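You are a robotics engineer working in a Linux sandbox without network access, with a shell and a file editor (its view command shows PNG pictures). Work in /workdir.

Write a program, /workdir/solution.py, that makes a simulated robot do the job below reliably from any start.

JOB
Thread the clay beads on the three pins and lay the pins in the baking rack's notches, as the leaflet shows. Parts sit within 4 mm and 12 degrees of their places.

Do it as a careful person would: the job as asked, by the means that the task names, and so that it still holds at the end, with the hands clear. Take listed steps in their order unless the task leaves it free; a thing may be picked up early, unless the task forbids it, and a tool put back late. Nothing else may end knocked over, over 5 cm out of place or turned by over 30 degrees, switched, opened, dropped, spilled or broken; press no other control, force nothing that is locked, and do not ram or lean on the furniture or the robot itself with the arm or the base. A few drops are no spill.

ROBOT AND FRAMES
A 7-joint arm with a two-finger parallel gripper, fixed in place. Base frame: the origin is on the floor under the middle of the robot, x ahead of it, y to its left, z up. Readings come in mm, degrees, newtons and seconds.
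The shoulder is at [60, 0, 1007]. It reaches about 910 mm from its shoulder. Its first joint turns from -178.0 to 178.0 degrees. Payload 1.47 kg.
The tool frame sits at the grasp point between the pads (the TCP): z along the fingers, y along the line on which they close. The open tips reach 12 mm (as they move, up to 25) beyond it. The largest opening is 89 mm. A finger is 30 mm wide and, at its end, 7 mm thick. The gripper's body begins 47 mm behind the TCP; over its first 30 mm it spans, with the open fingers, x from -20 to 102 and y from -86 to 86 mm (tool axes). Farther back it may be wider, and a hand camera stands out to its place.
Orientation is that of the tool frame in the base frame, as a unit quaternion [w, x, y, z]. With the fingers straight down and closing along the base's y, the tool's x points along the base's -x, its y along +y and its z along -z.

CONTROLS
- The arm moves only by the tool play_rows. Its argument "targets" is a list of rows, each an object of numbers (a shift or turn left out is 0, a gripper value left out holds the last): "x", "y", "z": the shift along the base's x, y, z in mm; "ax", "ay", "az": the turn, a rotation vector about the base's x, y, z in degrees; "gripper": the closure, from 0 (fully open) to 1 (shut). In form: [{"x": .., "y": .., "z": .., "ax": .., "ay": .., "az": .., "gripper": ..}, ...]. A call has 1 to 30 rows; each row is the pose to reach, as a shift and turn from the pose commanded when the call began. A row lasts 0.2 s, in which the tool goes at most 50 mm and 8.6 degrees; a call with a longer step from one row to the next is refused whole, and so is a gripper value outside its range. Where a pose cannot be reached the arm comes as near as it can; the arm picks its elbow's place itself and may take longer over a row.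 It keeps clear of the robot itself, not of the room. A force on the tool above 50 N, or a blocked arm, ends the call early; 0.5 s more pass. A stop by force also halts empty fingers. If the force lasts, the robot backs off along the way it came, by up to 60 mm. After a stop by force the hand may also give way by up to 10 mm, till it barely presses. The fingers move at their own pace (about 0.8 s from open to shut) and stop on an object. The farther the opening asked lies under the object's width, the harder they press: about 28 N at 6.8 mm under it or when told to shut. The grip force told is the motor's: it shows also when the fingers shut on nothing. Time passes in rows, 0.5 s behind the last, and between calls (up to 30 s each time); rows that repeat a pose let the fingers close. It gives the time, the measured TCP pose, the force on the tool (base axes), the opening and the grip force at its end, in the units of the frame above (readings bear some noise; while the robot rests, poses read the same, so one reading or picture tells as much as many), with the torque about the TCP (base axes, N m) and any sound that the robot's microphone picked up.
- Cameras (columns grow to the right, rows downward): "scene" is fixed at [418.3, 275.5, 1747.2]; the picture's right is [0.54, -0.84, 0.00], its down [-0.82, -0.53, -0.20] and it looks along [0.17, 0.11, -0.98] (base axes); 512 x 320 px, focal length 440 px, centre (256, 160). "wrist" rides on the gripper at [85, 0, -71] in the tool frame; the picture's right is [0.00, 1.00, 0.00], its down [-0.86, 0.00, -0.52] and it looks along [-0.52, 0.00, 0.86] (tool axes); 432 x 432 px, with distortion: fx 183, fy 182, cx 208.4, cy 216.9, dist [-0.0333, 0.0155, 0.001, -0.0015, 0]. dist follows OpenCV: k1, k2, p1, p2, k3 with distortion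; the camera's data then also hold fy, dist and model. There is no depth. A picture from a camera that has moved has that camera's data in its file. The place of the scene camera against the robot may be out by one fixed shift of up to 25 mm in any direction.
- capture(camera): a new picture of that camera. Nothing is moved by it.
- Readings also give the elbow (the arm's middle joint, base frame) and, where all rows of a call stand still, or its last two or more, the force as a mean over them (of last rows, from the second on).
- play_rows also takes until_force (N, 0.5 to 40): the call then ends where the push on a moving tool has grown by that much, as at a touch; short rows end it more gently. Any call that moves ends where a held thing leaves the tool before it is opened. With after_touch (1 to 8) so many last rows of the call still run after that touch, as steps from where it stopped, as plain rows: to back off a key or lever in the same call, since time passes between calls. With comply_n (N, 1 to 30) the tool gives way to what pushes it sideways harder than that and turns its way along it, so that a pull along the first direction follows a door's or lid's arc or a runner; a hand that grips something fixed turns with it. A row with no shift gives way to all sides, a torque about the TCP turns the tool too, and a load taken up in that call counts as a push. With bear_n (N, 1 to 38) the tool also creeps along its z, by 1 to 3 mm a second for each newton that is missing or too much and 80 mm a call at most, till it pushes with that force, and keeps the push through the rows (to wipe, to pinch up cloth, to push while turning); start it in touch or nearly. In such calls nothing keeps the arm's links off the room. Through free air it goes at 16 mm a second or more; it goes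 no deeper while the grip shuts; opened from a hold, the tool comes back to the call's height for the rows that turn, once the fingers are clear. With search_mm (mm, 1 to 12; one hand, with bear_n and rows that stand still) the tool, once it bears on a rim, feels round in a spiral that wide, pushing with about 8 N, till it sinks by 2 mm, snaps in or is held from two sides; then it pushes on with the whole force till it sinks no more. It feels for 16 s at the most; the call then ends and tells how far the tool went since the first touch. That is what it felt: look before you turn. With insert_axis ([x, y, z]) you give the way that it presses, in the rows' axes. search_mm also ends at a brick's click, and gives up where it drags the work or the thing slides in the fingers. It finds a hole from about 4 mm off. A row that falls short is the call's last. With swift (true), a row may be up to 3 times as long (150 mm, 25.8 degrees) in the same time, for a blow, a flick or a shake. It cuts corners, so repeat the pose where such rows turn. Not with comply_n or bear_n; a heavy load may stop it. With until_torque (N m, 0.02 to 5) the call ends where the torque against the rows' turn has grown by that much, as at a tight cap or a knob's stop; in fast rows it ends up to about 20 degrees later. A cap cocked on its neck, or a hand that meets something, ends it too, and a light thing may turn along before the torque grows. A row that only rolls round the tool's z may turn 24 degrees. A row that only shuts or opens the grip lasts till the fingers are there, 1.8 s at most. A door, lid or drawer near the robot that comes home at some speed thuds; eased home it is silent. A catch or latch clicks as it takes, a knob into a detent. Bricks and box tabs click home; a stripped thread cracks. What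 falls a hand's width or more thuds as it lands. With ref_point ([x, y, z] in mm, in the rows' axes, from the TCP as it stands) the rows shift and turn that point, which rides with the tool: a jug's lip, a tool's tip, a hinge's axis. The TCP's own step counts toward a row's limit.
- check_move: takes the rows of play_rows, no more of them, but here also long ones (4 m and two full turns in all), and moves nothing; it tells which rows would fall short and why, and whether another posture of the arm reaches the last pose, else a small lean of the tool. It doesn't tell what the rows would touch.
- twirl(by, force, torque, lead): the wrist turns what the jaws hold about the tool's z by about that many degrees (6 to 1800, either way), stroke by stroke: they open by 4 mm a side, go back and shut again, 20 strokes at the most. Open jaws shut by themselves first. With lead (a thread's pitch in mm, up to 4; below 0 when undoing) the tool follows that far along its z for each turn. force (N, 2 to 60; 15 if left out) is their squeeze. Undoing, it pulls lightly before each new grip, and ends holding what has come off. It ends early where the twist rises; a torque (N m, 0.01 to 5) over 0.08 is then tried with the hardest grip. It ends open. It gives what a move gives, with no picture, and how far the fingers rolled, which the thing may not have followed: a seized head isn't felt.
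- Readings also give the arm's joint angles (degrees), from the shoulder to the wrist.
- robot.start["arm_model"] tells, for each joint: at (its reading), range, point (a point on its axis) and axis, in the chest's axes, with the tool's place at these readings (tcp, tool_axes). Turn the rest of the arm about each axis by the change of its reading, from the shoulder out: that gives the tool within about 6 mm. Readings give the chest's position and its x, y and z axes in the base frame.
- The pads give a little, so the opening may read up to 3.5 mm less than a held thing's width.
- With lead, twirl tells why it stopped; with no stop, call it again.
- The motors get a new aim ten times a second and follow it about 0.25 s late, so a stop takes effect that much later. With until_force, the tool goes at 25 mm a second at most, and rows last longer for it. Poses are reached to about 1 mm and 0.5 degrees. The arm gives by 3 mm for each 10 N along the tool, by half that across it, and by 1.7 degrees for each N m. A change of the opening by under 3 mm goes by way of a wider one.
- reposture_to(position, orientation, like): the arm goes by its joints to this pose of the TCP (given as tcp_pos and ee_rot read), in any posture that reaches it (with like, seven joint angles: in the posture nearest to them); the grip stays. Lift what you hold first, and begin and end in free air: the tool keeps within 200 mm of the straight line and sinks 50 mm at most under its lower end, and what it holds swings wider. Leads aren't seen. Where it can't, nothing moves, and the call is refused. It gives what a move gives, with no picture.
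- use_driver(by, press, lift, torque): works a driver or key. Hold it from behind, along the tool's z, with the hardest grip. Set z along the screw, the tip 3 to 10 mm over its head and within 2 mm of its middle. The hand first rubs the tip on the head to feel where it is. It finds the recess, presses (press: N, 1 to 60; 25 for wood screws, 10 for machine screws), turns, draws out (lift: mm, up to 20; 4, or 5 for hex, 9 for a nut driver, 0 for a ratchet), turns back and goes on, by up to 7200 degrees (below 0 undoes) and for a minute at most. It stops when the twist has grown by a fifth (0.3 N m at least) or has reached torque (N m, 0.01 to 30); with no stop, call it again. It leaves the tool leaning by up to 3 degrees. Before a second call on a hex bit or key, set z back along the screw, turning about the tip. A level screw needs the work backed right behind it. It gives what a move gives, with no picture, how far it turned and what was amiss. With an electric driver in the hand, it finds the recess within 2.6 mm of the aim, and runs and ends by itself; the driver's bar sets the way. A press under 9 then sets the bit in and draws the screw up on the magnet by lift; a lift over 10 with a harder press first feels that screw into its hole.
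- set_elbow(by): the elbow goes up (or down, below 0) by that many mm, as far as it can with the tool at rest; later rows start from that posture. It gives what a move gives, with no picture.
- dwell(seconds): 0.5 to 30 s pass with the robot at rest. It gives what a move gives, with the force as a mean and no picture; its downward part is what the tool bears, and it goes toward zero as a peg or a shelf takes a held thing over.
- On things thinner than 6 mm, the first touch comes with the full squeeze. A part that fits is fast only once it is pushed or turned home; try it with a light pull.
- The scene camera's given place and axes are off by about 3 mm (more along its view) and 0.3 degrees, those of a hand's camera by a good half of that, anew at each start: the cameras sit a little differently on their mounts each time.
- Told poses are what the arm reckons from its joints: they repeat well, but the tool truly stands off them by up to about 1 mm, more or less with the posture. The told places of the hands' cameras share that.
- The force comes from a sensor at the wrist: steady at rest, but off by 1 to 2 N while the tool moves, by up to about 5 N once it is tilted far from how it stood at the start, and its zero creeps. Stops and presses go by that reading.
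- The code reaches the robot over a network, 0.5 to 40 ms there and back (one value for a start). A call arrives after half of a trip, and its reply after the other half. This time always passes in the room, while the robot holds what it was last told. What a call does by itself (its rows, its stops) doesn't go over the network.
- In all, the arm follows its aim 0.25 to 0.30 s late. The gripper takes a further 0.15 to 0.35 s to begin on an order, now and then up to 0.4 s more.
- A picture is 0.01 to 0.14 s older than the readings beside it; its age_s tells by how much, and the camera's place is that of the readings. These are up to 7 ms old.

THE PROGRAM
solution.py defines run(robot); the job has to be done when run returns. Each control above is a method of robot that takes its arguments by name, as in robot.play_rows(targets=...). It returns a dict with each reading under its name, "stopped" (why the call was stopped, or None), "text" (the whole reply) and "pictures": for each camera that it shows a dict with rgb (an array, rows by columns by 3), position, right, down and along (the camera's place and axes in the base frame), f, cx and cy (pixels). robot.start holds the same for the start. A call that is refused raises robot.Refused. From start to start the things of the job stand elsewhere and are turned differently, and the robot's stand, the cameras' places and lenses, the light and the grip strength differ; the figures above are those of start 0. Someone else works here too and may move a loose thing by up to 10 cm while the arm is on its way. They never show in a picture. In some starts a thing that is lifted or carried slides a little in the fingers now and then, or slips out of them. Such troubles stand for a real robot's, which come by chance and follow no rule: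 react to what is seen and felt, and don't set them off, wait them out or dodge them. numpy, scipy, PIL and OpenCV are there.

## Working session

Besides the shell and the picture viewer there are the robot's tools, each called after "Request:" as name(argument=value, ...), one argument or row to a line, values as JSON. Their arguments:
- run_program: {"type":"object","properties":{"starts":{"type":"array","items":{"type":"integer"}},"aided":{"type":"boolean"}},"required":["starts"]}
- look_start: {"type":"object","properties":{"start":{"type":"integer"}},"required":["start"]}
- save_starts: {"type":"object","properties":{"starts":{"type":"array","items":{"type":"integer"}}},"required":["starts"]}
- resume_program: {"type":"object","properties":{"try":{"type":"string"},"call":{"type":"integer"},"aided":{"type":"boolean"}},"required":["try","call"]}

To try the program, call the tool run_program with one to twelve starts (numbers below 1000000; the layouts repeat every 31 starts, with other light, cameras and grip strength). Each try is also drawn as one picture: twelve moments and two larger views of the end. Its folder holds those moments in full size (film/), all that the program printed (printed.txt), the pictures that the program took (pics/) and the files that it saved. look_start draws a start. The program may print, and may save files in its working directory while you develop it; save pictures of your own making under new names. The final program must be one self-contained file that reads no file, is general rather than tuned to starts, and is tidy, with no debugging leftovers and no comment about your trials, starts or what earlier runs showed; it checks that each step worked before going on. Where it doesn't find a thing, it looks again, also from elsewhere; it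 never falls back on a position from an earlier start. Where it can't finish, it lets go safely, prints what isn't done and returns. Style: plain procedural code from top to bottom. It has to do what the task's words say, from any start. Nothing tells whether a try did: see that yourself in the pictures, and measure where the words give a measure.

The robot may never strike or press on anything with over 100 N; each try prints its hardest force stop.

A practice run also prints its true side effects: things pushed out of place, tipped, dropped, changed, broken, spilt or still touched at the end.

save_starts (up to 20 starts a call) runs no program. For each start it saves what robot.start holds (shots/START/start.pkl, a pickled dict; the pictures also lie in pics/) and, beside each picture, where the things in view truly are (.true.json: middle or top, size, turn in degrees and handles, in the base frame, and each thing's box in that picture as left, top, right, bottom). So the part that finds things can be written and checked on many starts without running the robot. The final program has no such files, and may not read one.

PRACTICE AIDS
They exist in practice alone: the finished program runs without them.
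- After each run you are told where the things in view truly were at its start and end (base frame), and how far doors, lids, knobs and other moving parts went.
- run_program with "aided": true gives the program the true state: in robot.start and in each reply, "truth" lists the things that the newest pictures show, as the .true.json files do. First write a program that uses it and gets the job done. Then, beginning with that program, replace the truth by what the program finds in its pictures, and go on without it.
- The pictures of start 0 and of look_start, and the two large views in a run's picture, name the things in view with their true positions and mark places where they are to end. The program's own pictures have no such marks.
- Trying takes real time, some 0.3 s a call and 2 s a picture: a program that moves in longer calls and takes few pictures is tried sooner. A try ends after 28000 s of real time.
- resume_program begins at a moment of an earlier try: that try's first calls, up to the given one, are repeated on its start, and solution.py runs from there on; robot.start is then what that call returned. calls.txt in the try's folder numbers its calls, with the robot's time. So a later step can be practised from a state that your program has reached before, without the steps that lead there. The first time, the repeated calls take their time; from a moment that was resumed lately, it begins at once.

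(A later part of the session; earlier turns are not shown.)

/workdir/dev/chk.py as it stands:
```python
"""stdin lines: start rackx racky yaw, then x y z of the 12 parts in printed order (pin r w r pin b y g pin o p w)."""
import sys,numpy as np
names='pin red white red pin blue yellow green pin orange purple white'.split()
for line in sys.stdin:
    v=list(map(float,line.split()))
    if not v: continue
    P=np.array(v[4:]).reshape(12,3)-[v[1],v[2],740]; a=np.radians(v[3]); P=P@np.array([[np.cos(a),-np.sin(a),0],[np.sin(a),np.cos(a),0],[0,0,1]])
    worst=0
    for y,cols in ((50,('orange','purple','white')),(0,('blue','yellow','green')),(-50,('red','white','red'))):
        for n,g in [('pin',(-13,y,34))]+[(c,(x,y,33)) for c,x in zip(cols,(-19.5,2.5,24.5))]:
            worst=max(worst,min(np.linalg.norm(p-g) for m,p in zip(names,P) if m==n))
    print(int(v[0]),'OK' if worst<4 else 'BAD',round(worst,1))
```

Request:
run_program(
  starts=[229,230,231,232,233,234,235,236,237,238,239,240],
)

```text
start 229: the program ran to its end; ended at 571 s after 436 calls; force stops 0; side effects: none; picture: runs/042_start229/film.png
truly, at the start (base frame, mm): steel baking rack middle [494.0, -123.0, 763.0], turned 165.0 degrees; baking pin middle [667.0, -104.0, 818.0], turned -89.0 degrees; red clay bead middle [611.0, -201.0, 750.0], turned -106.0 degrees; white clay bead middle [631.0, -271.0, 750.0], turned 180.0 degrees; red clay bead middle [735.0, -362.0, 750.0], turned -89.0 degrees; baking pin middle [717.0, -103.0, 818.0], turned -89.0 degrees; blue clay bead middle [527.0, -414.0, 750.0], turned 102.0 degrees; yellow clay bead middle [774.0, -213.0, 750.0], turned 175.0 degrees; green clay bead middle [618.0, -405.0, 750.0], turned -123.0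 degrees; baking pin middle [767.0, -102.0, 818.0], turned -89.0 degrees; orange clay bead middle [475.0, -470.0, 750.0], turned 0.0 degrees; purple clay bead middle [438.0, -298.0, 750.0], turned 113.0 degrees; white clay bead middle [538.0, -536.0, 750.0], turned 174.0 degrees
truly, at the end (base frame, mm): steel baking rack middle [495.0, -123.0, 763.0], turned 165.0 degrees; baking pin middle [493.0, -174.0, 774.0], turned 74.0 degrees; red clay bead middle [529.0, -81.0, 773.0], turned 75.0 degrees; white clay bead middle [504.0, -74.0, 773.0], turned -105.0 degrees; red clay bead middle [485.0, -69.0, 773.0], turned 75.0 degrees; baking pin middle [508.0, -127.0, 774.0], turned 75.0 degrees; blue clay bead middle [514.0, -128.0, 773.0], turned -106.0 degrees; yellow clay bead middle [492.0, -122.0, 773.0], turned -106.0 degrees; green clay bead middle [473.0, -117.0, 773.0], turned 74.0 degrees; baking pin middle [520.0, -79.0, 774.0], turned 75.0 degrees; orange clay bead middle [501.0, -177.0, 773.0], turned -106.0 degrees; purple clay bead middle [478.0, -170.0, 773.0], turned -105.0 degrees; white clay bead middle [459.0, -165.0, 773.0], turned 75.0 degrees; drilled pin block middle [717.0, -103.0, 754.0], turned -89.0 degrees; medium red clay log middle [675.0, 108.0, 760.0], turned 40.0 degrees
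Done: the pin with orange, purple, white in its notches
Done: the pin with blue, yellow, green in its notches
Done: the pin with red, white, red in its notches

start 230: the program ran to its end; ended at 674 s after 499 calls; force stops 0; side effects: none; picture: runs/042_start230/film.png
truly, at the start (base frame, mm): steel baking rack middle [622.0, -185.0, 763.0], turned -90.0 degrees; baking pin middle [591.0, -40.0, 818.0], turned -78.0 degrees; red clay bead middle [572.0, -275.0, 750.0], turned 120.0 degrees; white clay bead middle [426.0, -413.0, 750.0], turned 87.0 degrees; red clay bead middle [700.0, -508.0, 750.0], turned 55.0 degrees; baking pin middle [640.0, -30.0, 818.0], turned -78.0 degrees; blue clay bead middle [470.0, -157.0, 750.0], turned -120.0 degrees; yellow clay bead middle [523.0, -90.0, 750.0], turned 30.0 degrees; green clay bead middle [574.0, -108.0, 750.0], turned -168.0 degrees; baking pin middle [689.0, -20.0, 818.0], turned -78.0 degrees; orange clay bead middle [631.0, -358.0, 750.0], turned 174.0 degrees; purple clay bead middle [567.0, -358.0, 750.0], turned -30.0 degrees; white clay bead middle [508.0, -412.0, 750.0], turned 33.0 degrees
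truly, at the end (base frame, mm): steel baking rack middle [622.0, -185.0, 763.0], turned -90.0 degrees; baking pin middle [671.0, -174.0, 774.0], turned -180.0 degrees; red clay bead middle [572.0, -164.0, 773.0], turned 0.0 degrees; white clay bead middle [572.0, -188.0, 773.0], turned 0.0 degrees; red clay bead middle [572.0, -208.0, 773.0], turned 0.0 degrees; baking pin middle [621.0, -174.0, 774.0], turned -180.0 degrees; blue clay bead middle [621.0, -165.0, 773.0], turned -180.0 degrees; yellow clay bead middle [621.0, -189.0, 773.0], turned 0.0 degrees; green clay bead middle [621.0, -209.0, 773.0], turned -180.0 degrees; baking pin middle [572.0, -173.0, 774.0], turned 180.0 degrees; orange clay bead middle [671.0, -165.0, 773.0], turned -180.0 degrees; purple clay bead middle [671.0, -189.0, 773.0], turned -180.0 degrees; white clay bead middle [671.0, -209.0, 773.0], turned 0.0 degrees; drilled pin block middle [640.0, -30.0, 754.0], turned -78.0 degrees; bead leaflet middle [875.0, -179.0, 873.0], turned -87.0 degrees; medium red clay log middle [625.0, 158.0, 760.0], turned 40.0 degrees
The pin slipped out of the fingers.
Done: the pin with orange, purple, white in its notches
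Done: the pin with blue, yellow, green in its notches
Done: the pin with red, white, red in its notches

start 231: the program ran to its end; ended at 549 s after 408 calls; force stops 0; side effects: none; picture: runs/042_start231/film.png
truly, at the start (base frame, mm): steel baking rack middle [616.0, -212.0, 763.0], turned 87.0 degrees; baking pin middle [587.0, 52.0, 818.0], turned -96.0 degrees; red clay bead middle [408.0, -80.0, 750.0], turned 83.0 degrees; white clay bead middle [653.0, -340.0, 750.0], turned 121.0 degrees; red clay bead middle [483.0, -145.0, 750.0], turned 136.0 degrees; baking pin middle [637.0, 47.0, 818.0], turned -96.0 degrees; blue clay bead middle [480.0, -225.0, 750.0], turned 101.0 degrees; yellow clay bead middle [598.0, -325.0, 750.0], turned 16.0 degrees; green clay bead middle [611.0, -75.0, 750.0], turned 69.0 degrees; baking pin middle [686.0, 41.0, 818.0], turned -96.0 degrees; orange clay bead middle [619.0, -115.0, 750.0], turned 178.0 degrees; purple clay bead middle [450.0, -418.0, 750.0], turned 85.0 degrees; white clay bead middle [738.0, -119.0, 750.0], turned -83.0 degrees
truly, at the end (base frame, mm): steel baking rack middle [616.0, -212.0, 763.0], turned 87.0 degrees; baking pin middle [565.0, -221.0, 774.0], turned -3.0 degrees; red clay bead middle [666.0, -191.0, 773.0], turned 177.0 degrees; white clay bead middle [665.0, -211.0, 773.0], turned 177.0 degrees; red clay bead middle [664.0, -234.0, 773.0], turned 177.0 degrees; baking pin middle [615.0, -224.0, 774.0], turned -3.0 degrees; blue clay bead middle [615.0, -233.0, 773.0], turned 177.0 degrees; yellow clay bead middle [615.0, -209.0, 773.0], turned -2.0 degrees; green clay bead middle [616.0, -189.0, 773.0], turned 177.0 degrees; baking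 pin middle [665.0, -225.0, 774.0], turned -3.0 degrees; orange clay bead middle [565.0, -230.0, 773.0], turned 177.0 degrees; purple clay bead middle [566.0, -206.0, 773.0], turned 177.0 degrees; white clay bead middle [567.0, -186.0, 773.0], turned -3.0 degrees; drilled pin block middle [637.0, 47.0, 754.0], turned -96.0 degrees; bead leaflet middle [873.0, -141.0, 873.0], turned -91.0 degrees
Done: the pin with orange, purple, white in its notches
Done: the pin with blue, yellow, green in its notches
Done: the pin with red, white, red in its notches

start 232: the program ran to its end; ended at 615 s after 457 calls; force stops 0; side effects: none; picture: runs/042_start232/film.png
truly, at the start (base frame, mm): steel baking rack middle [613.0, -174.0, 763.0], turned -3.0 degrees; baking pin middle [623.0, 49.0, 818.0], turned -109.0 degrees; red clay bead middle [726.0, -325.0, 750.0], turned -122.0 degrees; white clay bead middle [451.0, -181.0, 750.0], turned 177.0 degrees; red clay bead middle [630.0, -350.0, 750.0], turned -121.0 degrees; baking pin middle [670.0, 33.0, 818.0], turned -109.0 degrees; blue clay bead middle [503.0, -150.0, 750.0], turned 172.0 degrees; yellow clay bead middle [723.0, -127.0, 750.0], turned 23.0 degrees; green clay bead middle [708.0, -223.0, 750.0], turned 30.0 degrees; baking pin middle [717.0, 17.0, 818.0], turned -109.0 degrees; orange clay bead middle [739.0, -68.0, 750.0], turned 165.0 degrees; purple clay bead middle [443.0, -237.0, 750.0], turned -169.0 degrees; white clay bead middle [495.0, -280.0, 750.0], turned -91.0 degrees; dark green clay log middle [541.0, 259.0, 760.0], turned -110.0 degrees; medium red clay log middle [625.0, 208.0, 760.0], turned 40.0 degrees; small red clay log middle [512.0, 358.0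, 760.0], turned -35.0 degrees
truly, at the end (base frame, mm): steel baking rack middle [613.0, -174.0, 763.0], turned -3.0 degrees; baking pin middle [603.0, -124.0, 774.0], turned -93.0 degrees; red clay bead middle [590.0, -223.0, 773.0], turned -92.0 degrees; white clay bead middle [614.0, -224.0, 773.0], turned 87.0 degrees; red clay bead middle [634.0, -225.0, 773.0], turned -92.0 degrees; baking pin middle [601.0, -173.0, 774.0], turned -93.0 degrees; blue clay bead middle [592.0, -173.0, 773.0], turned 87.0 degrees; yellow clay bead middle [618.0, -174.0, 773.0], turned -93.0 degrees; green clay bead middle [638.0, -175.0, 773.0], turned -93.0 degrees; baking pin middle [599.0, -223.0, 774.0], turned -92.0 degrees; orange clay bead middle [594.0, -123.0, 773.0], turned 87.0 degrees; purple clay bead middle [619.0, -124.0, 773.0], turned -93.0 degrees; white clay bead middle [639.0, -125.0, 773.0], turned -93.0 degrees; drilled pin block middle [670.0, 34.0, 754.0], turned -108.0 degrees; bead leaflet middle [876.0, -135.0, 873.0], turned -90.0 degrees
Done: the pin with orange, purple, white in its notches
Done: the pin with blue, yellow, green in its notches
Done: the pin with red, white, red in its notches

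start 233: the program ran to its end; ended at 553 s after 412 calls; force stops 0; side effects: none; picture: runs/042_start233/film.png
truly, at the start (base frame, mm): steel baking rack middle [674.0, -213.0, 763.0], turned -96.0 degrees; baking pin middle [628.0, -60.0, 818.0], turned -91.0 degrees; red clay bead middle [689.0, 23.0, 750.0], turned 80.0 degrees; white clay bead middle [594.0, -361.0, 750.0], turned -171.0 degrees; red clay bead middle [458.0, -162.0, 750.0], turned -107.0 degrees; baking pin middle [678.0, -61.0, 818.0], turned -91.0 degrees; blue clay bead middle [597.0, -319.0, 750.0], turned -159.0 degrees; yellow clay bead middle [553.0, -353.0, 750.0], turned 90.0 degrees; green clay bead middle [672.0, -313.0, 750.0], turned -35.0 degrees; baking pin middle [728.0, -62.0, 818.0], turned -91.0 degrees; orange clay bead middle [715.0, -360.0, 750.0], turned -98.0 degrees; purple clay bead middle [427.0, -291.0, 750.0], turned -94.0 degrees; white clay bead middle [501.0, -239.0, 750.0], turned -151.0 degrees
truly, at the end (base frame, mm): steel baking rack middle [674.0, -213.0, 763.0], turned -95.0 degrees; baking pin middle [725.0, -206.0, 774.0], turned 175.0 degrees; red clay bead middle [627.0, -188.0, 773.0], turned -5.0 degrees; white clay bead middle [624.0, -212.0, 773.0], turned 174.0 degrees; red clay bead middle [622.0, -232.0, 773.0], turned 174.0 degrees; baking pin middle [675.0, -201.0, 774.0], turned 175.0 degrees; blue clay bead middle [676.0, -192.0, 773.0], turned 175.0 degrees; yellow clay bead middle [674.0, -216.0, 773.0], turned -5.0 degrees; green clay bead middle [672.0, -236.0, 773.0], turned 175.0 degrees; baking pin middle [626.0, -197.0, 774.0], turned 175.0 degrees; orange clay bead middle [726.0, -197.0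, 773.0], turned 175.0 degrees; purple clay bead middle [724.0, -221.0, 773.0], turned 175.0 degrees; white clay bead middle [722.0, -241.0, 773.0], turned 175.0 degrees; drilled pin block middle [678.0, -62.0, 754.0], turned -91.0 degrees; bead leaflet middle [876.0, -185.0, 873.0], turned -90.0 degrees; medium red clay log middle [625.0, 157.0, 760.0], turned 40.0 degrees
Done: the pin with orange, purple, white in its notches
Done: the pin with blue, yellow, green in its notches
Done: the pin with red, white, red in its notches

start 234: the program ran to its end; ended at 610 s after 461 calls; force stops 0; side effects: none; picture: runs/042_start234/film.png
truly, at the start (base frame, mm): steel baking rack middle [623.0, -230.0, 763.0], turned -97.0 degrees; baking pin middle [626.0, -15.0, 818.0], turned -71.0 degrees; red clay bead middle [410.0, -349.0, 750.0], turned 58.0 degrees; white clay bead middle [563.0, -407.0, 750.0], turned 52.0 degrees; red clay bead middle [446.0, -145.0, 750.0], turned -158.0 degrees; baking pin middle [673.0, 2.0, 818.0], turned -71.0 degrees; blue clay bead middle [628.0, -122.0, 750.0], turned -165.0 degrees; yellow clay bead middle [500.0, -170.0, 750.0], turned -144.0 degrees; green clay bead middle [670.0, -370.0, 750.0], turned -124.0 degrees; baking pin middle [721.0, 18.0, 818.0], turned -71.0 degrees; orange clay bead middle [528.0, -109.0, 750.0], turned 17.0 degrees; purple clay bead middle [611.0, -356.0, 750.0], turned -7.0 degrees; white clay bead middle [641.0, -433.0, 750.0], turned 35.0 degrees; drilled pin block middle [673.0, 2.0, 754.0], turned -71.0 degrees
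truly, at the end (base frame, mm): steel baking rack middle [622.0, -228.0, 763.0], turned -97.0 degrees; baking pin middle [673.0, -223.0, 774.0], turned 173.0 degrees; red clay bead middle [570.0, -246.0, 773.0], turned -7.0 degrees; white clay bead middle [669.0, -258.0, 773.0], turned -7.0 degrees; red clay bead middle [575.0, -203.0, 773.0], turned -8.0 degrees; baking pin middle [624.0, -218.0, 774.0], turned 172.0 degrees; blue clay bead middle [625.0, -209.0, 773.0], turned -8.0 degrees; yellow clay bead middle [622.0, -232.0, 773.0], turned 172.0 degrees; green clay bead middle [619.0, -252.0, 773.0], turned 172.0 degrees; baking pin middle [574.0, -211.0, 774.0], turned 172.0 degrees; orange clay bead middle [674.0, -216.0, 773.0], turned 173.0 degrees; purple clay bead middle [671.0, -238.0, 773.0], turned 173.0 degrees; white clay bead middle [572.0, -226.0, 773.0], turned -7.0 degrees; drilled pin block middle [674.0, 1.0, 754.0], turned -71.0 degrees; bead leaflet middle [873.0, -208.0, 873.0], turned -90.0 degrees; medium red clay log middle [625.0, 158.0, 760.0], turned 40.0 degrees
Done: the pin with orange, purple, white in its notches
Done: the pin with blue, yellow, green in its notches
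Done: the pin with red, white, red in its notches

start 235: the program ran to its end; ended at 633 s after 488 calls; force stops 0; side effects: none; picture: runs/042_start235/film.png
truly, at the start (base frame, mm): steel baking rack middle [647.0, -199.0, 763.0], turned -115.0 degrees; baking pin middle [454.0, -46.0, 818.0], turned -71.0 degrees; red clay bead middle [711.0, -400.0, 750.0], turned -62.0 degrees; white clay bead middle [655.0, -335.0, 750.0], turned 63.0 degrees; red clay bead middle [486.0, -356.0, 750.0], turned -28.0 degrees; baking pin middle [501.0, -30.0, 818.0], turned -71.0 degrees; blue clay bead middle [459.0, -178.0, 750.0], turned -115.0 degrees; yellow clay bead middle [511.0, -174.0, 750.0], turned -97.0 degrees; green clay bead middle [614.0, -457.0, 750.0], turned -154.0 degrees; baking pin middle [548.0, -13.0, 818.0], turned -71.0 degrees; orange clay bead middle [415.0, -249.0, 750.0], turned 69.0 degrees; purple clay bead middle [519.0, -411.0, 750.0], turned -75.0 degrees; white clay bead middle [744.0, -450.0, 750.0], turned 69.0 degrees
truly, at the end (base frame, mm): steel baking rack middle [647.0, -198.0, 763.0], turned -115.0 degrees; baking pin middle [698.0, -208.0, 774.0], turned 155.0 degrees; red clay bead middle [611.0, -157.0, 773.0], turned 155.0 degrees; white clay bead middle [682.0, -241.0, 773.0], turned -25.0 degrees; red clay bead middle [592.0, -198.0, 773.0], turned 155.0 degrees; baking pin middle [652.0, -187.0, 774.0], turned 155.0 degrees; blue clay bead middle [656.0, -179.0, 773.0], turned 155.0 degrees; yellow clay bead middle [646.0, -202.0, 773.0], turned 155.0 degrees; green clay bead middle [637.0, -220.0, 773.0], turned 155.0 degrees; baking pin middle [607.0, -166.0, 774.0], turned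 155.0 degrees; orange clay bead middle [701.0, -200.0, 773.0], turned -25.0 degrees; purple clay bead middle [691.0, -222.0, 773.0], turned 155.0 degrees; white clay bead middle [601.0, -180.0, 773.0], turned -25.0 degrees; drilled pin block middle [501.0, -30.0, 754.0], turned -71.0 degrees; bead leaflet middle [876.0, -185.0, 873.0], turned -90.0 degrees; medium red clay log middle [625.0, 158.0, 760.0], turned 40.0 degrees
Done: the pin with orange, purple, white in its notches
Done: the pin with blue, yellow, green in its notches
Done: the pin with red, white, red in its notches

start 236: the program ran to its end; ended at 542 s after 397 calls; force stops 0; side effects: none; picture: runs/042_start236/film.png
truly, at the start (base frame, mm): steel baking rack middle [501.0, -54.0, 763.0], turned 92.0 degrees; baking pin middle [512.0, 70.0, 818.0], turned -100.0 degrees; red clay bead middle [658.0, -333.0, 750.0], turned -96.0 degrees; white clay bead middle [493.0, -256.0, 750.0], turned -169.0 degrees; red clay bead middle [611.0, -146.0, 750.0], turned 140.0 degrees; baking pin middle [561.0, 61.0, 818.0], turned -100.0 degrees; blue clay bead middle [652.0, -260.0, 750.0], turned 145.0 degrees; yellow clay bead middle [662.0, -118.0, 750.0], turned 88.0 degrees; green clay bead middle [581.0, -222.0, 750.0], turned 160.0 degrees; baking pin middle [610.0, 52.0, 818.0], turned -100.0 degrees; orange clay bead middle [495.0, -168.0, 750.0], turned 99.0 degrees; purple clay bead middle [597.0, -324.0, 750.0], turned -155.0 degrees; white clay bead middle [447.0, -176.0, 750.0], turned 36.0 degrees; dark green clay log middle [541.0, 309.0, 760.0], turned -110.0 degrees; drilled pin block middle [561.0, 61.0, 754.0], turned -100.0 degrees; medium red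 clay log middle [625.0, 258.0, 760.0], turned 40.0 degrees
truly, at the end (base frame, mm): steel baking rack middle [502.0, -55.0, 763.0], turned 92.0 degrees; baking pin middle [452.0, -69.0, 774.0], turned 1.0 degrees; red clay bead middle [551.0, -30.0, 773.0], turned 2.0 degrees; white clay bead middle [451.0, -33.0, 773.0], turned 1.0 degrees; red clay bead middle [553.0, -74.0, 773.0], turned -178.0 degrees; baking pin middle [502.0, -68.0, 774.0], turned 2.0 degrees; blue clay bead middle [502.0, -77.0, 773.0], turned -178.0 degrees; yellow clay bead middle [502.0, -52.0, 773.0], turned -178.0 degrees; green clay bead middle [501.0, -32.0, 773.0], turned -179.0 degrees; baking pin middle [552.0, -65.0, 774.0], turned 2.0 degrees; orange clay bead middle [453.0, -78.0, 773.0], turned -179.0 degrees; purple clay bead middle [452.0, -53.0, 773.0], turned 1.0 degrees; white clay bead middle [552.0, -51.0, 773.0], turned 2.0 degrees; drilled pin block middle [561.0, 61.0, 754.0], turned -100.0 degrees; bead leaflet middle [811.0, -26.0, 873.0], turned -90.0 degrees
Done: the pin with orange, purple, white in its notches
Done: the pin with blue, yellow, green in its notches
Done: the pin with red, white, red in its notches

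start 237: the program ran to its end; ended at 562 s after 449 calls; force stops 0; side effects: none; picture: runs/042_start237/film.png
truly, at the start (base frame, mm): steel baking rack middle [662.0, 6.0, 763.0], turned -70.0 degrees; baking pin middle [554.0, 147.0, 818.0], turned -81.0 degrees; red clay bead middle [691.0, 266.0, 750.0], turned 102.0 degrees; white clay bead middle [721.0, -157.0, 750.0], turned -85.0 degrees; red clay bead middle [599.0, -231.0, 750.0], turned -60.0 degrees; baking pin middle [604.0, 155.0, 818.0], turned -81.0 degrees; blue clay bead middle [671.0, -198.0, 750.0], turned -71.0 degrees; yellow clay bead middle [425.0, -34.0, 750.0], turned 148.0 degrees; green clay bead middle [557.0, -114.0, 750.0], turned 57.0 degrees; baking pin middle [653.0, 163.0, 818.0], turned -81.0 degrees; orange clay bead middle [665.0, -277.0, 750.0], turned -101.0 degrees; purple clay bead middle [562.0, -168.0, 750.0], turned -173.0 degrees; white clay bead middle [464.0, 143.0, 750.0], turned -36.0 degrees; drilled pin block middle [604.0, 155.0, 754.0], turned -81.0 degrees
truly, at the end (base frame, mm): steel baking rack middle [661.0, 8.0, 763.0], turned -70.0 degrees; baking pin middle [703.0, 37.0, 774.0], turned -159.0 degrees; red clay bead middle [607.0, 10.0, 773.0], turned 20.0 degrees; white clay bead middle [616.0, -13.0, 773.0], turned -160.0 degrees; red clay bead middle [623.0, -32.0, 773.0], turned -160.0 degrees; baking pin middle [657.0, 19.0, 774.0], turned -160.0 degrees; blue clay bead middle [654.0, 27.0, 773.0], turned -160.0 degrees; yellow clay bead middle [662.0, 5.0, 773.0], turned 20.0 degrees; green clay bead middle [669.0, -14.0, 773.0], turned 20.0 degrees; baking pin middle [610.0, 2.0, 774.0], turned -160.0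 degrees; orange clay bead middle [700.0, 45.0, 773.0], turned -159.0 degrees; purple clay bead middle [709.0, 22.0, 773.0], turned 21.0 degrees; white clay bead middle [716.0, 3.0, 773.0], turned -159.0 degrees; drilled pin block middle [604.0, 156.0, 754.0], turned -81.0 degrees; bead leaflet middle [876.0, 15.0, 873.0], turned -90.0 degrees
Done: the pin with orange, purple, white in its notches
Done: the pin with blue, yellow, green in its notches
Done: the pin with red, white, red in its notches

start 238: the program ran to its end; ended at 554 s after 421 calls; force stops 0; side effects: none; picture: runs/042_start238/film.png
truly, at the start (base frame, mm): steel baking rack middle [694.0, -27.0, 763.0], turned -83.0 degrees; baking pin middle [555.0, 132.0, 818.0], turned -80.0 degrees; red clay bead middle [648.0, -223.0, 750.0], turned 100.0 degrees; white clay bead middle [697.0, -200.0, 750.0], turned 64.0 degrees; red clay bead middle [560.0, -138.0, 750.0], turned 160.0 degrees; baking pin middle [604.0, 141.0, 818.0], turned -80.0 degrees; blue clay bead middle [540.0, -276.0, 750.0], turned 144.0 degrees; yellow clay bead middle [706.0, -139.0, 750.0], turned -4.0 degrees; green clay bead middle [537.0, -177.0, 750.0], turned 12.0 degrees; baking pin middle [653.0, 149.0, 818.0], turned -80.0 degrees; orange clay bead middle [673.0, -307.0, 750.0], turned -113.0 degrees; purple clay bead middle [514.0, -130.0, 750.0], turned 104.0 degrees; white clay bead middle [528.0, -2.0, 750.0], turned 105.0 degrees; drilled pin block middle [604.0, 141.0, 754.0], turned -80.0 degrees
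truly, at the end (base frame, mm): steel baking rack middle [694.0, -27.0, 763.0], turned -83.0 degrees; baking pin middle [742.0, -11.0, 774.0], turned -173.0 degrees; red clay bead middle [641.0, -14.0, 773.0], turned 7.0 degrees; white clay bead middle [644.0, -37.0, 773.0], turned 7.0 degrees; red clay bead middle [647.0, -57.0, 773.0], turned 7.0 degrees; baking pin middle [692.0, -15.0, 774.0], turned -173.0 degrees; blue clay bead middle [691.0, -7.0, 773.0], turned 7.0 degrees; yellow clay bead middle [694.0, -31.0, 773.0], turned -173.0 degrees; green clay bead middle [696.0, -51.0, 773.0], turned 7.0 degrees; baking pin middle [643.0, -22.0, 774.0], turned -173.0 degrees; orange clay bead middle [741.0, -2.0, 773.0], turned -173.0 degrees; purple clay bead middle [743.0, -25.0, 773.0], turned 7.0 degrees; white clay bead middle [746.0, -44.0, 773.0], turned 7.0 degrees; drilled pin block middle [604.0, 143.0, 754.0], turned -80.0 degrees; bead leaflet middle [915.0, -62.0, 873.0], turned -91.0 degrees
Done: the pin with orange, purple, white in its notches
Done: the pin with blue, yellow, green in its notches
Done: the pin with red, white, red in its notches

start 239: the program ran to its end; ended at 565 s after 399 calls; force stops 0; side effects: none; picture: runs/042_start239/film.png
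truly, at the start (base frame, mm): steel baking rack middle [599.0, -37.0, 763.0], turned 90.0 degrees; baking pin middle [572.0, 65.0, 818.0], turned -90.0 degrees; red clay bead middle [444.0, -96.0, 750.0], turned 115.0 degrees; white clay bead middle [622.0, -381.0, 750.0], turned 70.0 degrees; red clay bead middle [545.0, 126.0, 750.0], turned -131.0 degrees; baking pin middle [622.0, 65.0, 818.0], turned -90.0 degrees; blue clay bead middle [730.0, -342.0, 750.0], turned 133.0 degrees; yellow clay bead middle [634.0, -226.0, 750.0], turned -11.0 degrees; green clay bead middle [631.0, -331.0, 750.0], turned -146.0 degrees; baking pin middle [672.0, 65.0, 818.0], turned -90.0 degrees; orange clay bead middle [540.0, -215.0, 750.0], turned -145.0 degrees; purple clay bead middle [673.0, -224.0, 750.0], turned -91.0 degrees; white clay bead middle [638.0, -268.0, 750.0], turned 117.0 degrees
truly, at the end (base frame, mm): steel baking rack middle [599.0, -37.0, 763.0], turned 90.0 degrees; baking pin middle [549.0, -48.0, 774.0], turned 0.0 degrees; red clay bead middle [648.0, -13.0, 773.0], turned 180.0 degrees; white clay bead middle [648.0, -33.0, 773.0], turned 180.0 degrees; red clay bead middle [648.0, -59.0, 773.0], turned 0.0 degrees; baking pin middle [598.0, -50.0, 774.0], turned 0.0 degrees; blue clay bead middle [598.0, -59.0, 773.0], turned 180.0 degrees; yellow clay bead middle [598.0, -36.0, 773.0], turned 0.0 degrees; green clay bead middle [598.0, -14.0, 773.0], turned 0.0 degrees; baking pin middle [648.0, -50.0, 774.0], turned 0.0 degrees; orange clay bead middle [549.0, -57.0, 773.0], turned 180.0 degrees; purple clay bead middle [549.0, -33.0, 773.0], turned 180.0 degrees; white clay bead middle [549.0, -13.0, 773.0], turned 180.0 degrees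; drilled pin block middle [622.0, 66.0, 754.0], turned -90.0 degrees; bead leaflet middle [864.0, -35.0, 873.0], turned -90.0 degrees
Done: the pin with orange, purple, white in its notches
Done: the pin with blue, yellow, green in its notches
Done: the pin with red, white, red in its notches

start 240: the program ran to its end; ended at 603 s after 445 calls; force stops 0; side effects: none; picture: runs/042_start240/film.png
truly, at the start (base frame, mm): steel baking rack middle [432.0, -266.0, 763.0], turned -22.0 degrees; baking pin middle [596.0, 60.0, 818.0], turned -103.0 degrees; red clay bead middle [613.0, -106.0, 750.0], turned 81.0 degrees; white clay bead middle [739.0, -290.0, 750.0], turned -110.0 degrees; red clay bead middle [772.0, -384.0, 750.0], turned 19.0 degrees; baking pin middle [645.0, 49.0, 818.0], turned -103.0 degrees; blue clay bead middle [605.0, -307.0, 750.0], turned -30.0 degrees; yellow clay bead middle [692.0, -60.0, 750.0], turned 174.0 degrees; green clay bead middle [562.0, -32.0, 750.0], turned 77.0 degrees; baking pin middle [694.0, 37.0, 818.0], turned -103.0 degrees; orange clay bead middle [691.0, -191.0, 750.0], turned -178.0 degrees; purple clay bead middle [580.0, -224.0, 750.0], turned 102.0 degrees; white clay bead middle [651.0, -261.0, 750.0], turned 134.0 degrees
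truly, at the end (base frame, mm): steel baking rack middle [431.0, -266.0, 763.0], turned -22.0 degrees; baking pin middle [438.0, -216.0, 774.0], turned -112.0 degrees; red clay bead middle [394.0, -306.0, 773.0], turned 68.0 degrees; white clay bead middle [415.0, -314.0, 773.0], turned -112.0 degrees; red clay bead middle [433.0, -322.0, 773.0], turned -112.0 degrees; baking pin middle [420.0, -262.0, 774.0], turned -112.0 degrees; blue clay bead middle [412.0, -259.0, 773.0], turned -112.0 degrees; yellow clay bead middle [435.0, -268.0, 773.0], turned 68.0 degrees; green clay bead middle [454.0, -276.0, 773.0], turned 68.0 degrees; baking pin middle [402.0, -309.0, 774.0], turned -112.0 degrees; orange clay bead middle [432.0, -213.0, 773.0], turned 68.0 degrees; purple clay bead middle [453.0, -222.0, 773.0], turned 68.0 degrees; white clay bead middle [471.0, -230.0, 773.0], turned 68.0 degrees; drilled pin block middle [645.0, 49.0, 754.0], turned -103.0 degrees; bead leaflet middle [874.0, -137.0, 873.0], turned -89.0 degrees
Done: the pin with orange, purple, white in its notches
Done: the pin with blue, yellow, green in its notches
Done: the pin with red, white, red in its notches
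```

```bash
cd /workdir; cat > dev/end042.txt <<'E'
229 495 -123 165  493 -174 774 529 -81 773 504 -74 773 485 -69 773 508 -127 774 514 -128 773 492 -122 773 473 -117 773 520 -79 774 501 -177 773 478 -170 773 459 -165 773
230 622 -185 -90  671 -174 774 572 -164 773 572 -188 773 572 -208 773 621 -174 774 621 -165 773 621 -189 773 621 -209 773 572 -173 774 671 -165 773 671 -189 773 671 -209 773
231 616 -212 87  565 -221 774 666 -191 773 665 -211 773 664 -234 773 615 -224 774 615 -233 773 615 -209 773 616 -189 773 665 -225 774 565 -230 773 566 -206 773 567 -186 773
232 613 -174 -3  603 -124 774 590 -223 773 614 -224 773 634 -225 773 601 -173 774 592 -173 773 618 -174 773 638 -175 773 599 -223 774 594 -123 773 619 -124 773 639 -125 773
233 674 -213 -95  725 -206 774 627 -188 773 624 -212 773 622 -232 773 675 -201 774 676 -192 773 674 -216 773 672 -236 773 626 -197 774 726 -197 773 724 -221 773 722 -241 773
234 622 -228 -97  673 -223 774 570 -246 773 669 -258 773 575 -203 773 624 -218 774 625 -209 773 622 -232 773 619 -252 773 574 -211 774 674 -216 773 671 -238 773 572 -226 773
235 647 -198 -115  698 -208 774 611 -157 773 682 -241 773 592 -198 773 652 -187 774 656 -179 773 646 -202 773 637 -220 773 607 -166 774 701 -200 773 691 -222 773 601 -180 773
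236 502 -55 92  452 -69 774 551 -30 773 451 -33 773 553 -74 773 502 -68 774 502 -77 773 502 -52 773 501 -32 773 552 -65 774 453 -78 773 452 -53 773 552 -51 773
237 661 8 -70  703 37 774 607 10 773 616 -13 773 623 -32 773 657 19 774 654 27 773 662 5 773 669 -14 773 610 2 774 700 45 773 709 22 773 716 3 773
238 694 -27 -83  742 -11 774 641 -14 773 644 -37 773 647 -57 773 692 -15 774 691 -7 773 694 -31 773 696 -51 773 643 -22 774 741 -2 773 743 -25 773 746 -44 773
239 599 -37 90  549 -48 774 648 -13 773 648 -33 773 648 -59 773 598 -50 774 598 -59 773 598 -36 773 598 -14 773 648 -50 774 549 -57 773 549 -33 773 549 -13 773
240 431 -266 -22  438 -216 774 394 -306 773 415 -314 773 433 -322 773 420 -262 774 412 -259 773 435 -268 773 454 -276 773 402 -309 774 432 -213 773 453 -222 773 471 -230 773
E
python3 dev/chk.py < dev/end042.txt
```

```text
229 OK 2.6
230 OK 2.2
231 OK 2.6
232 OK 2.5
233 OK 1.6
234 OK 2.9
235 OK 2.4
236 OK 2.6
237 OK 2.1
238 OK 3.0
239 OK 2.7
240 OK 2.3
```

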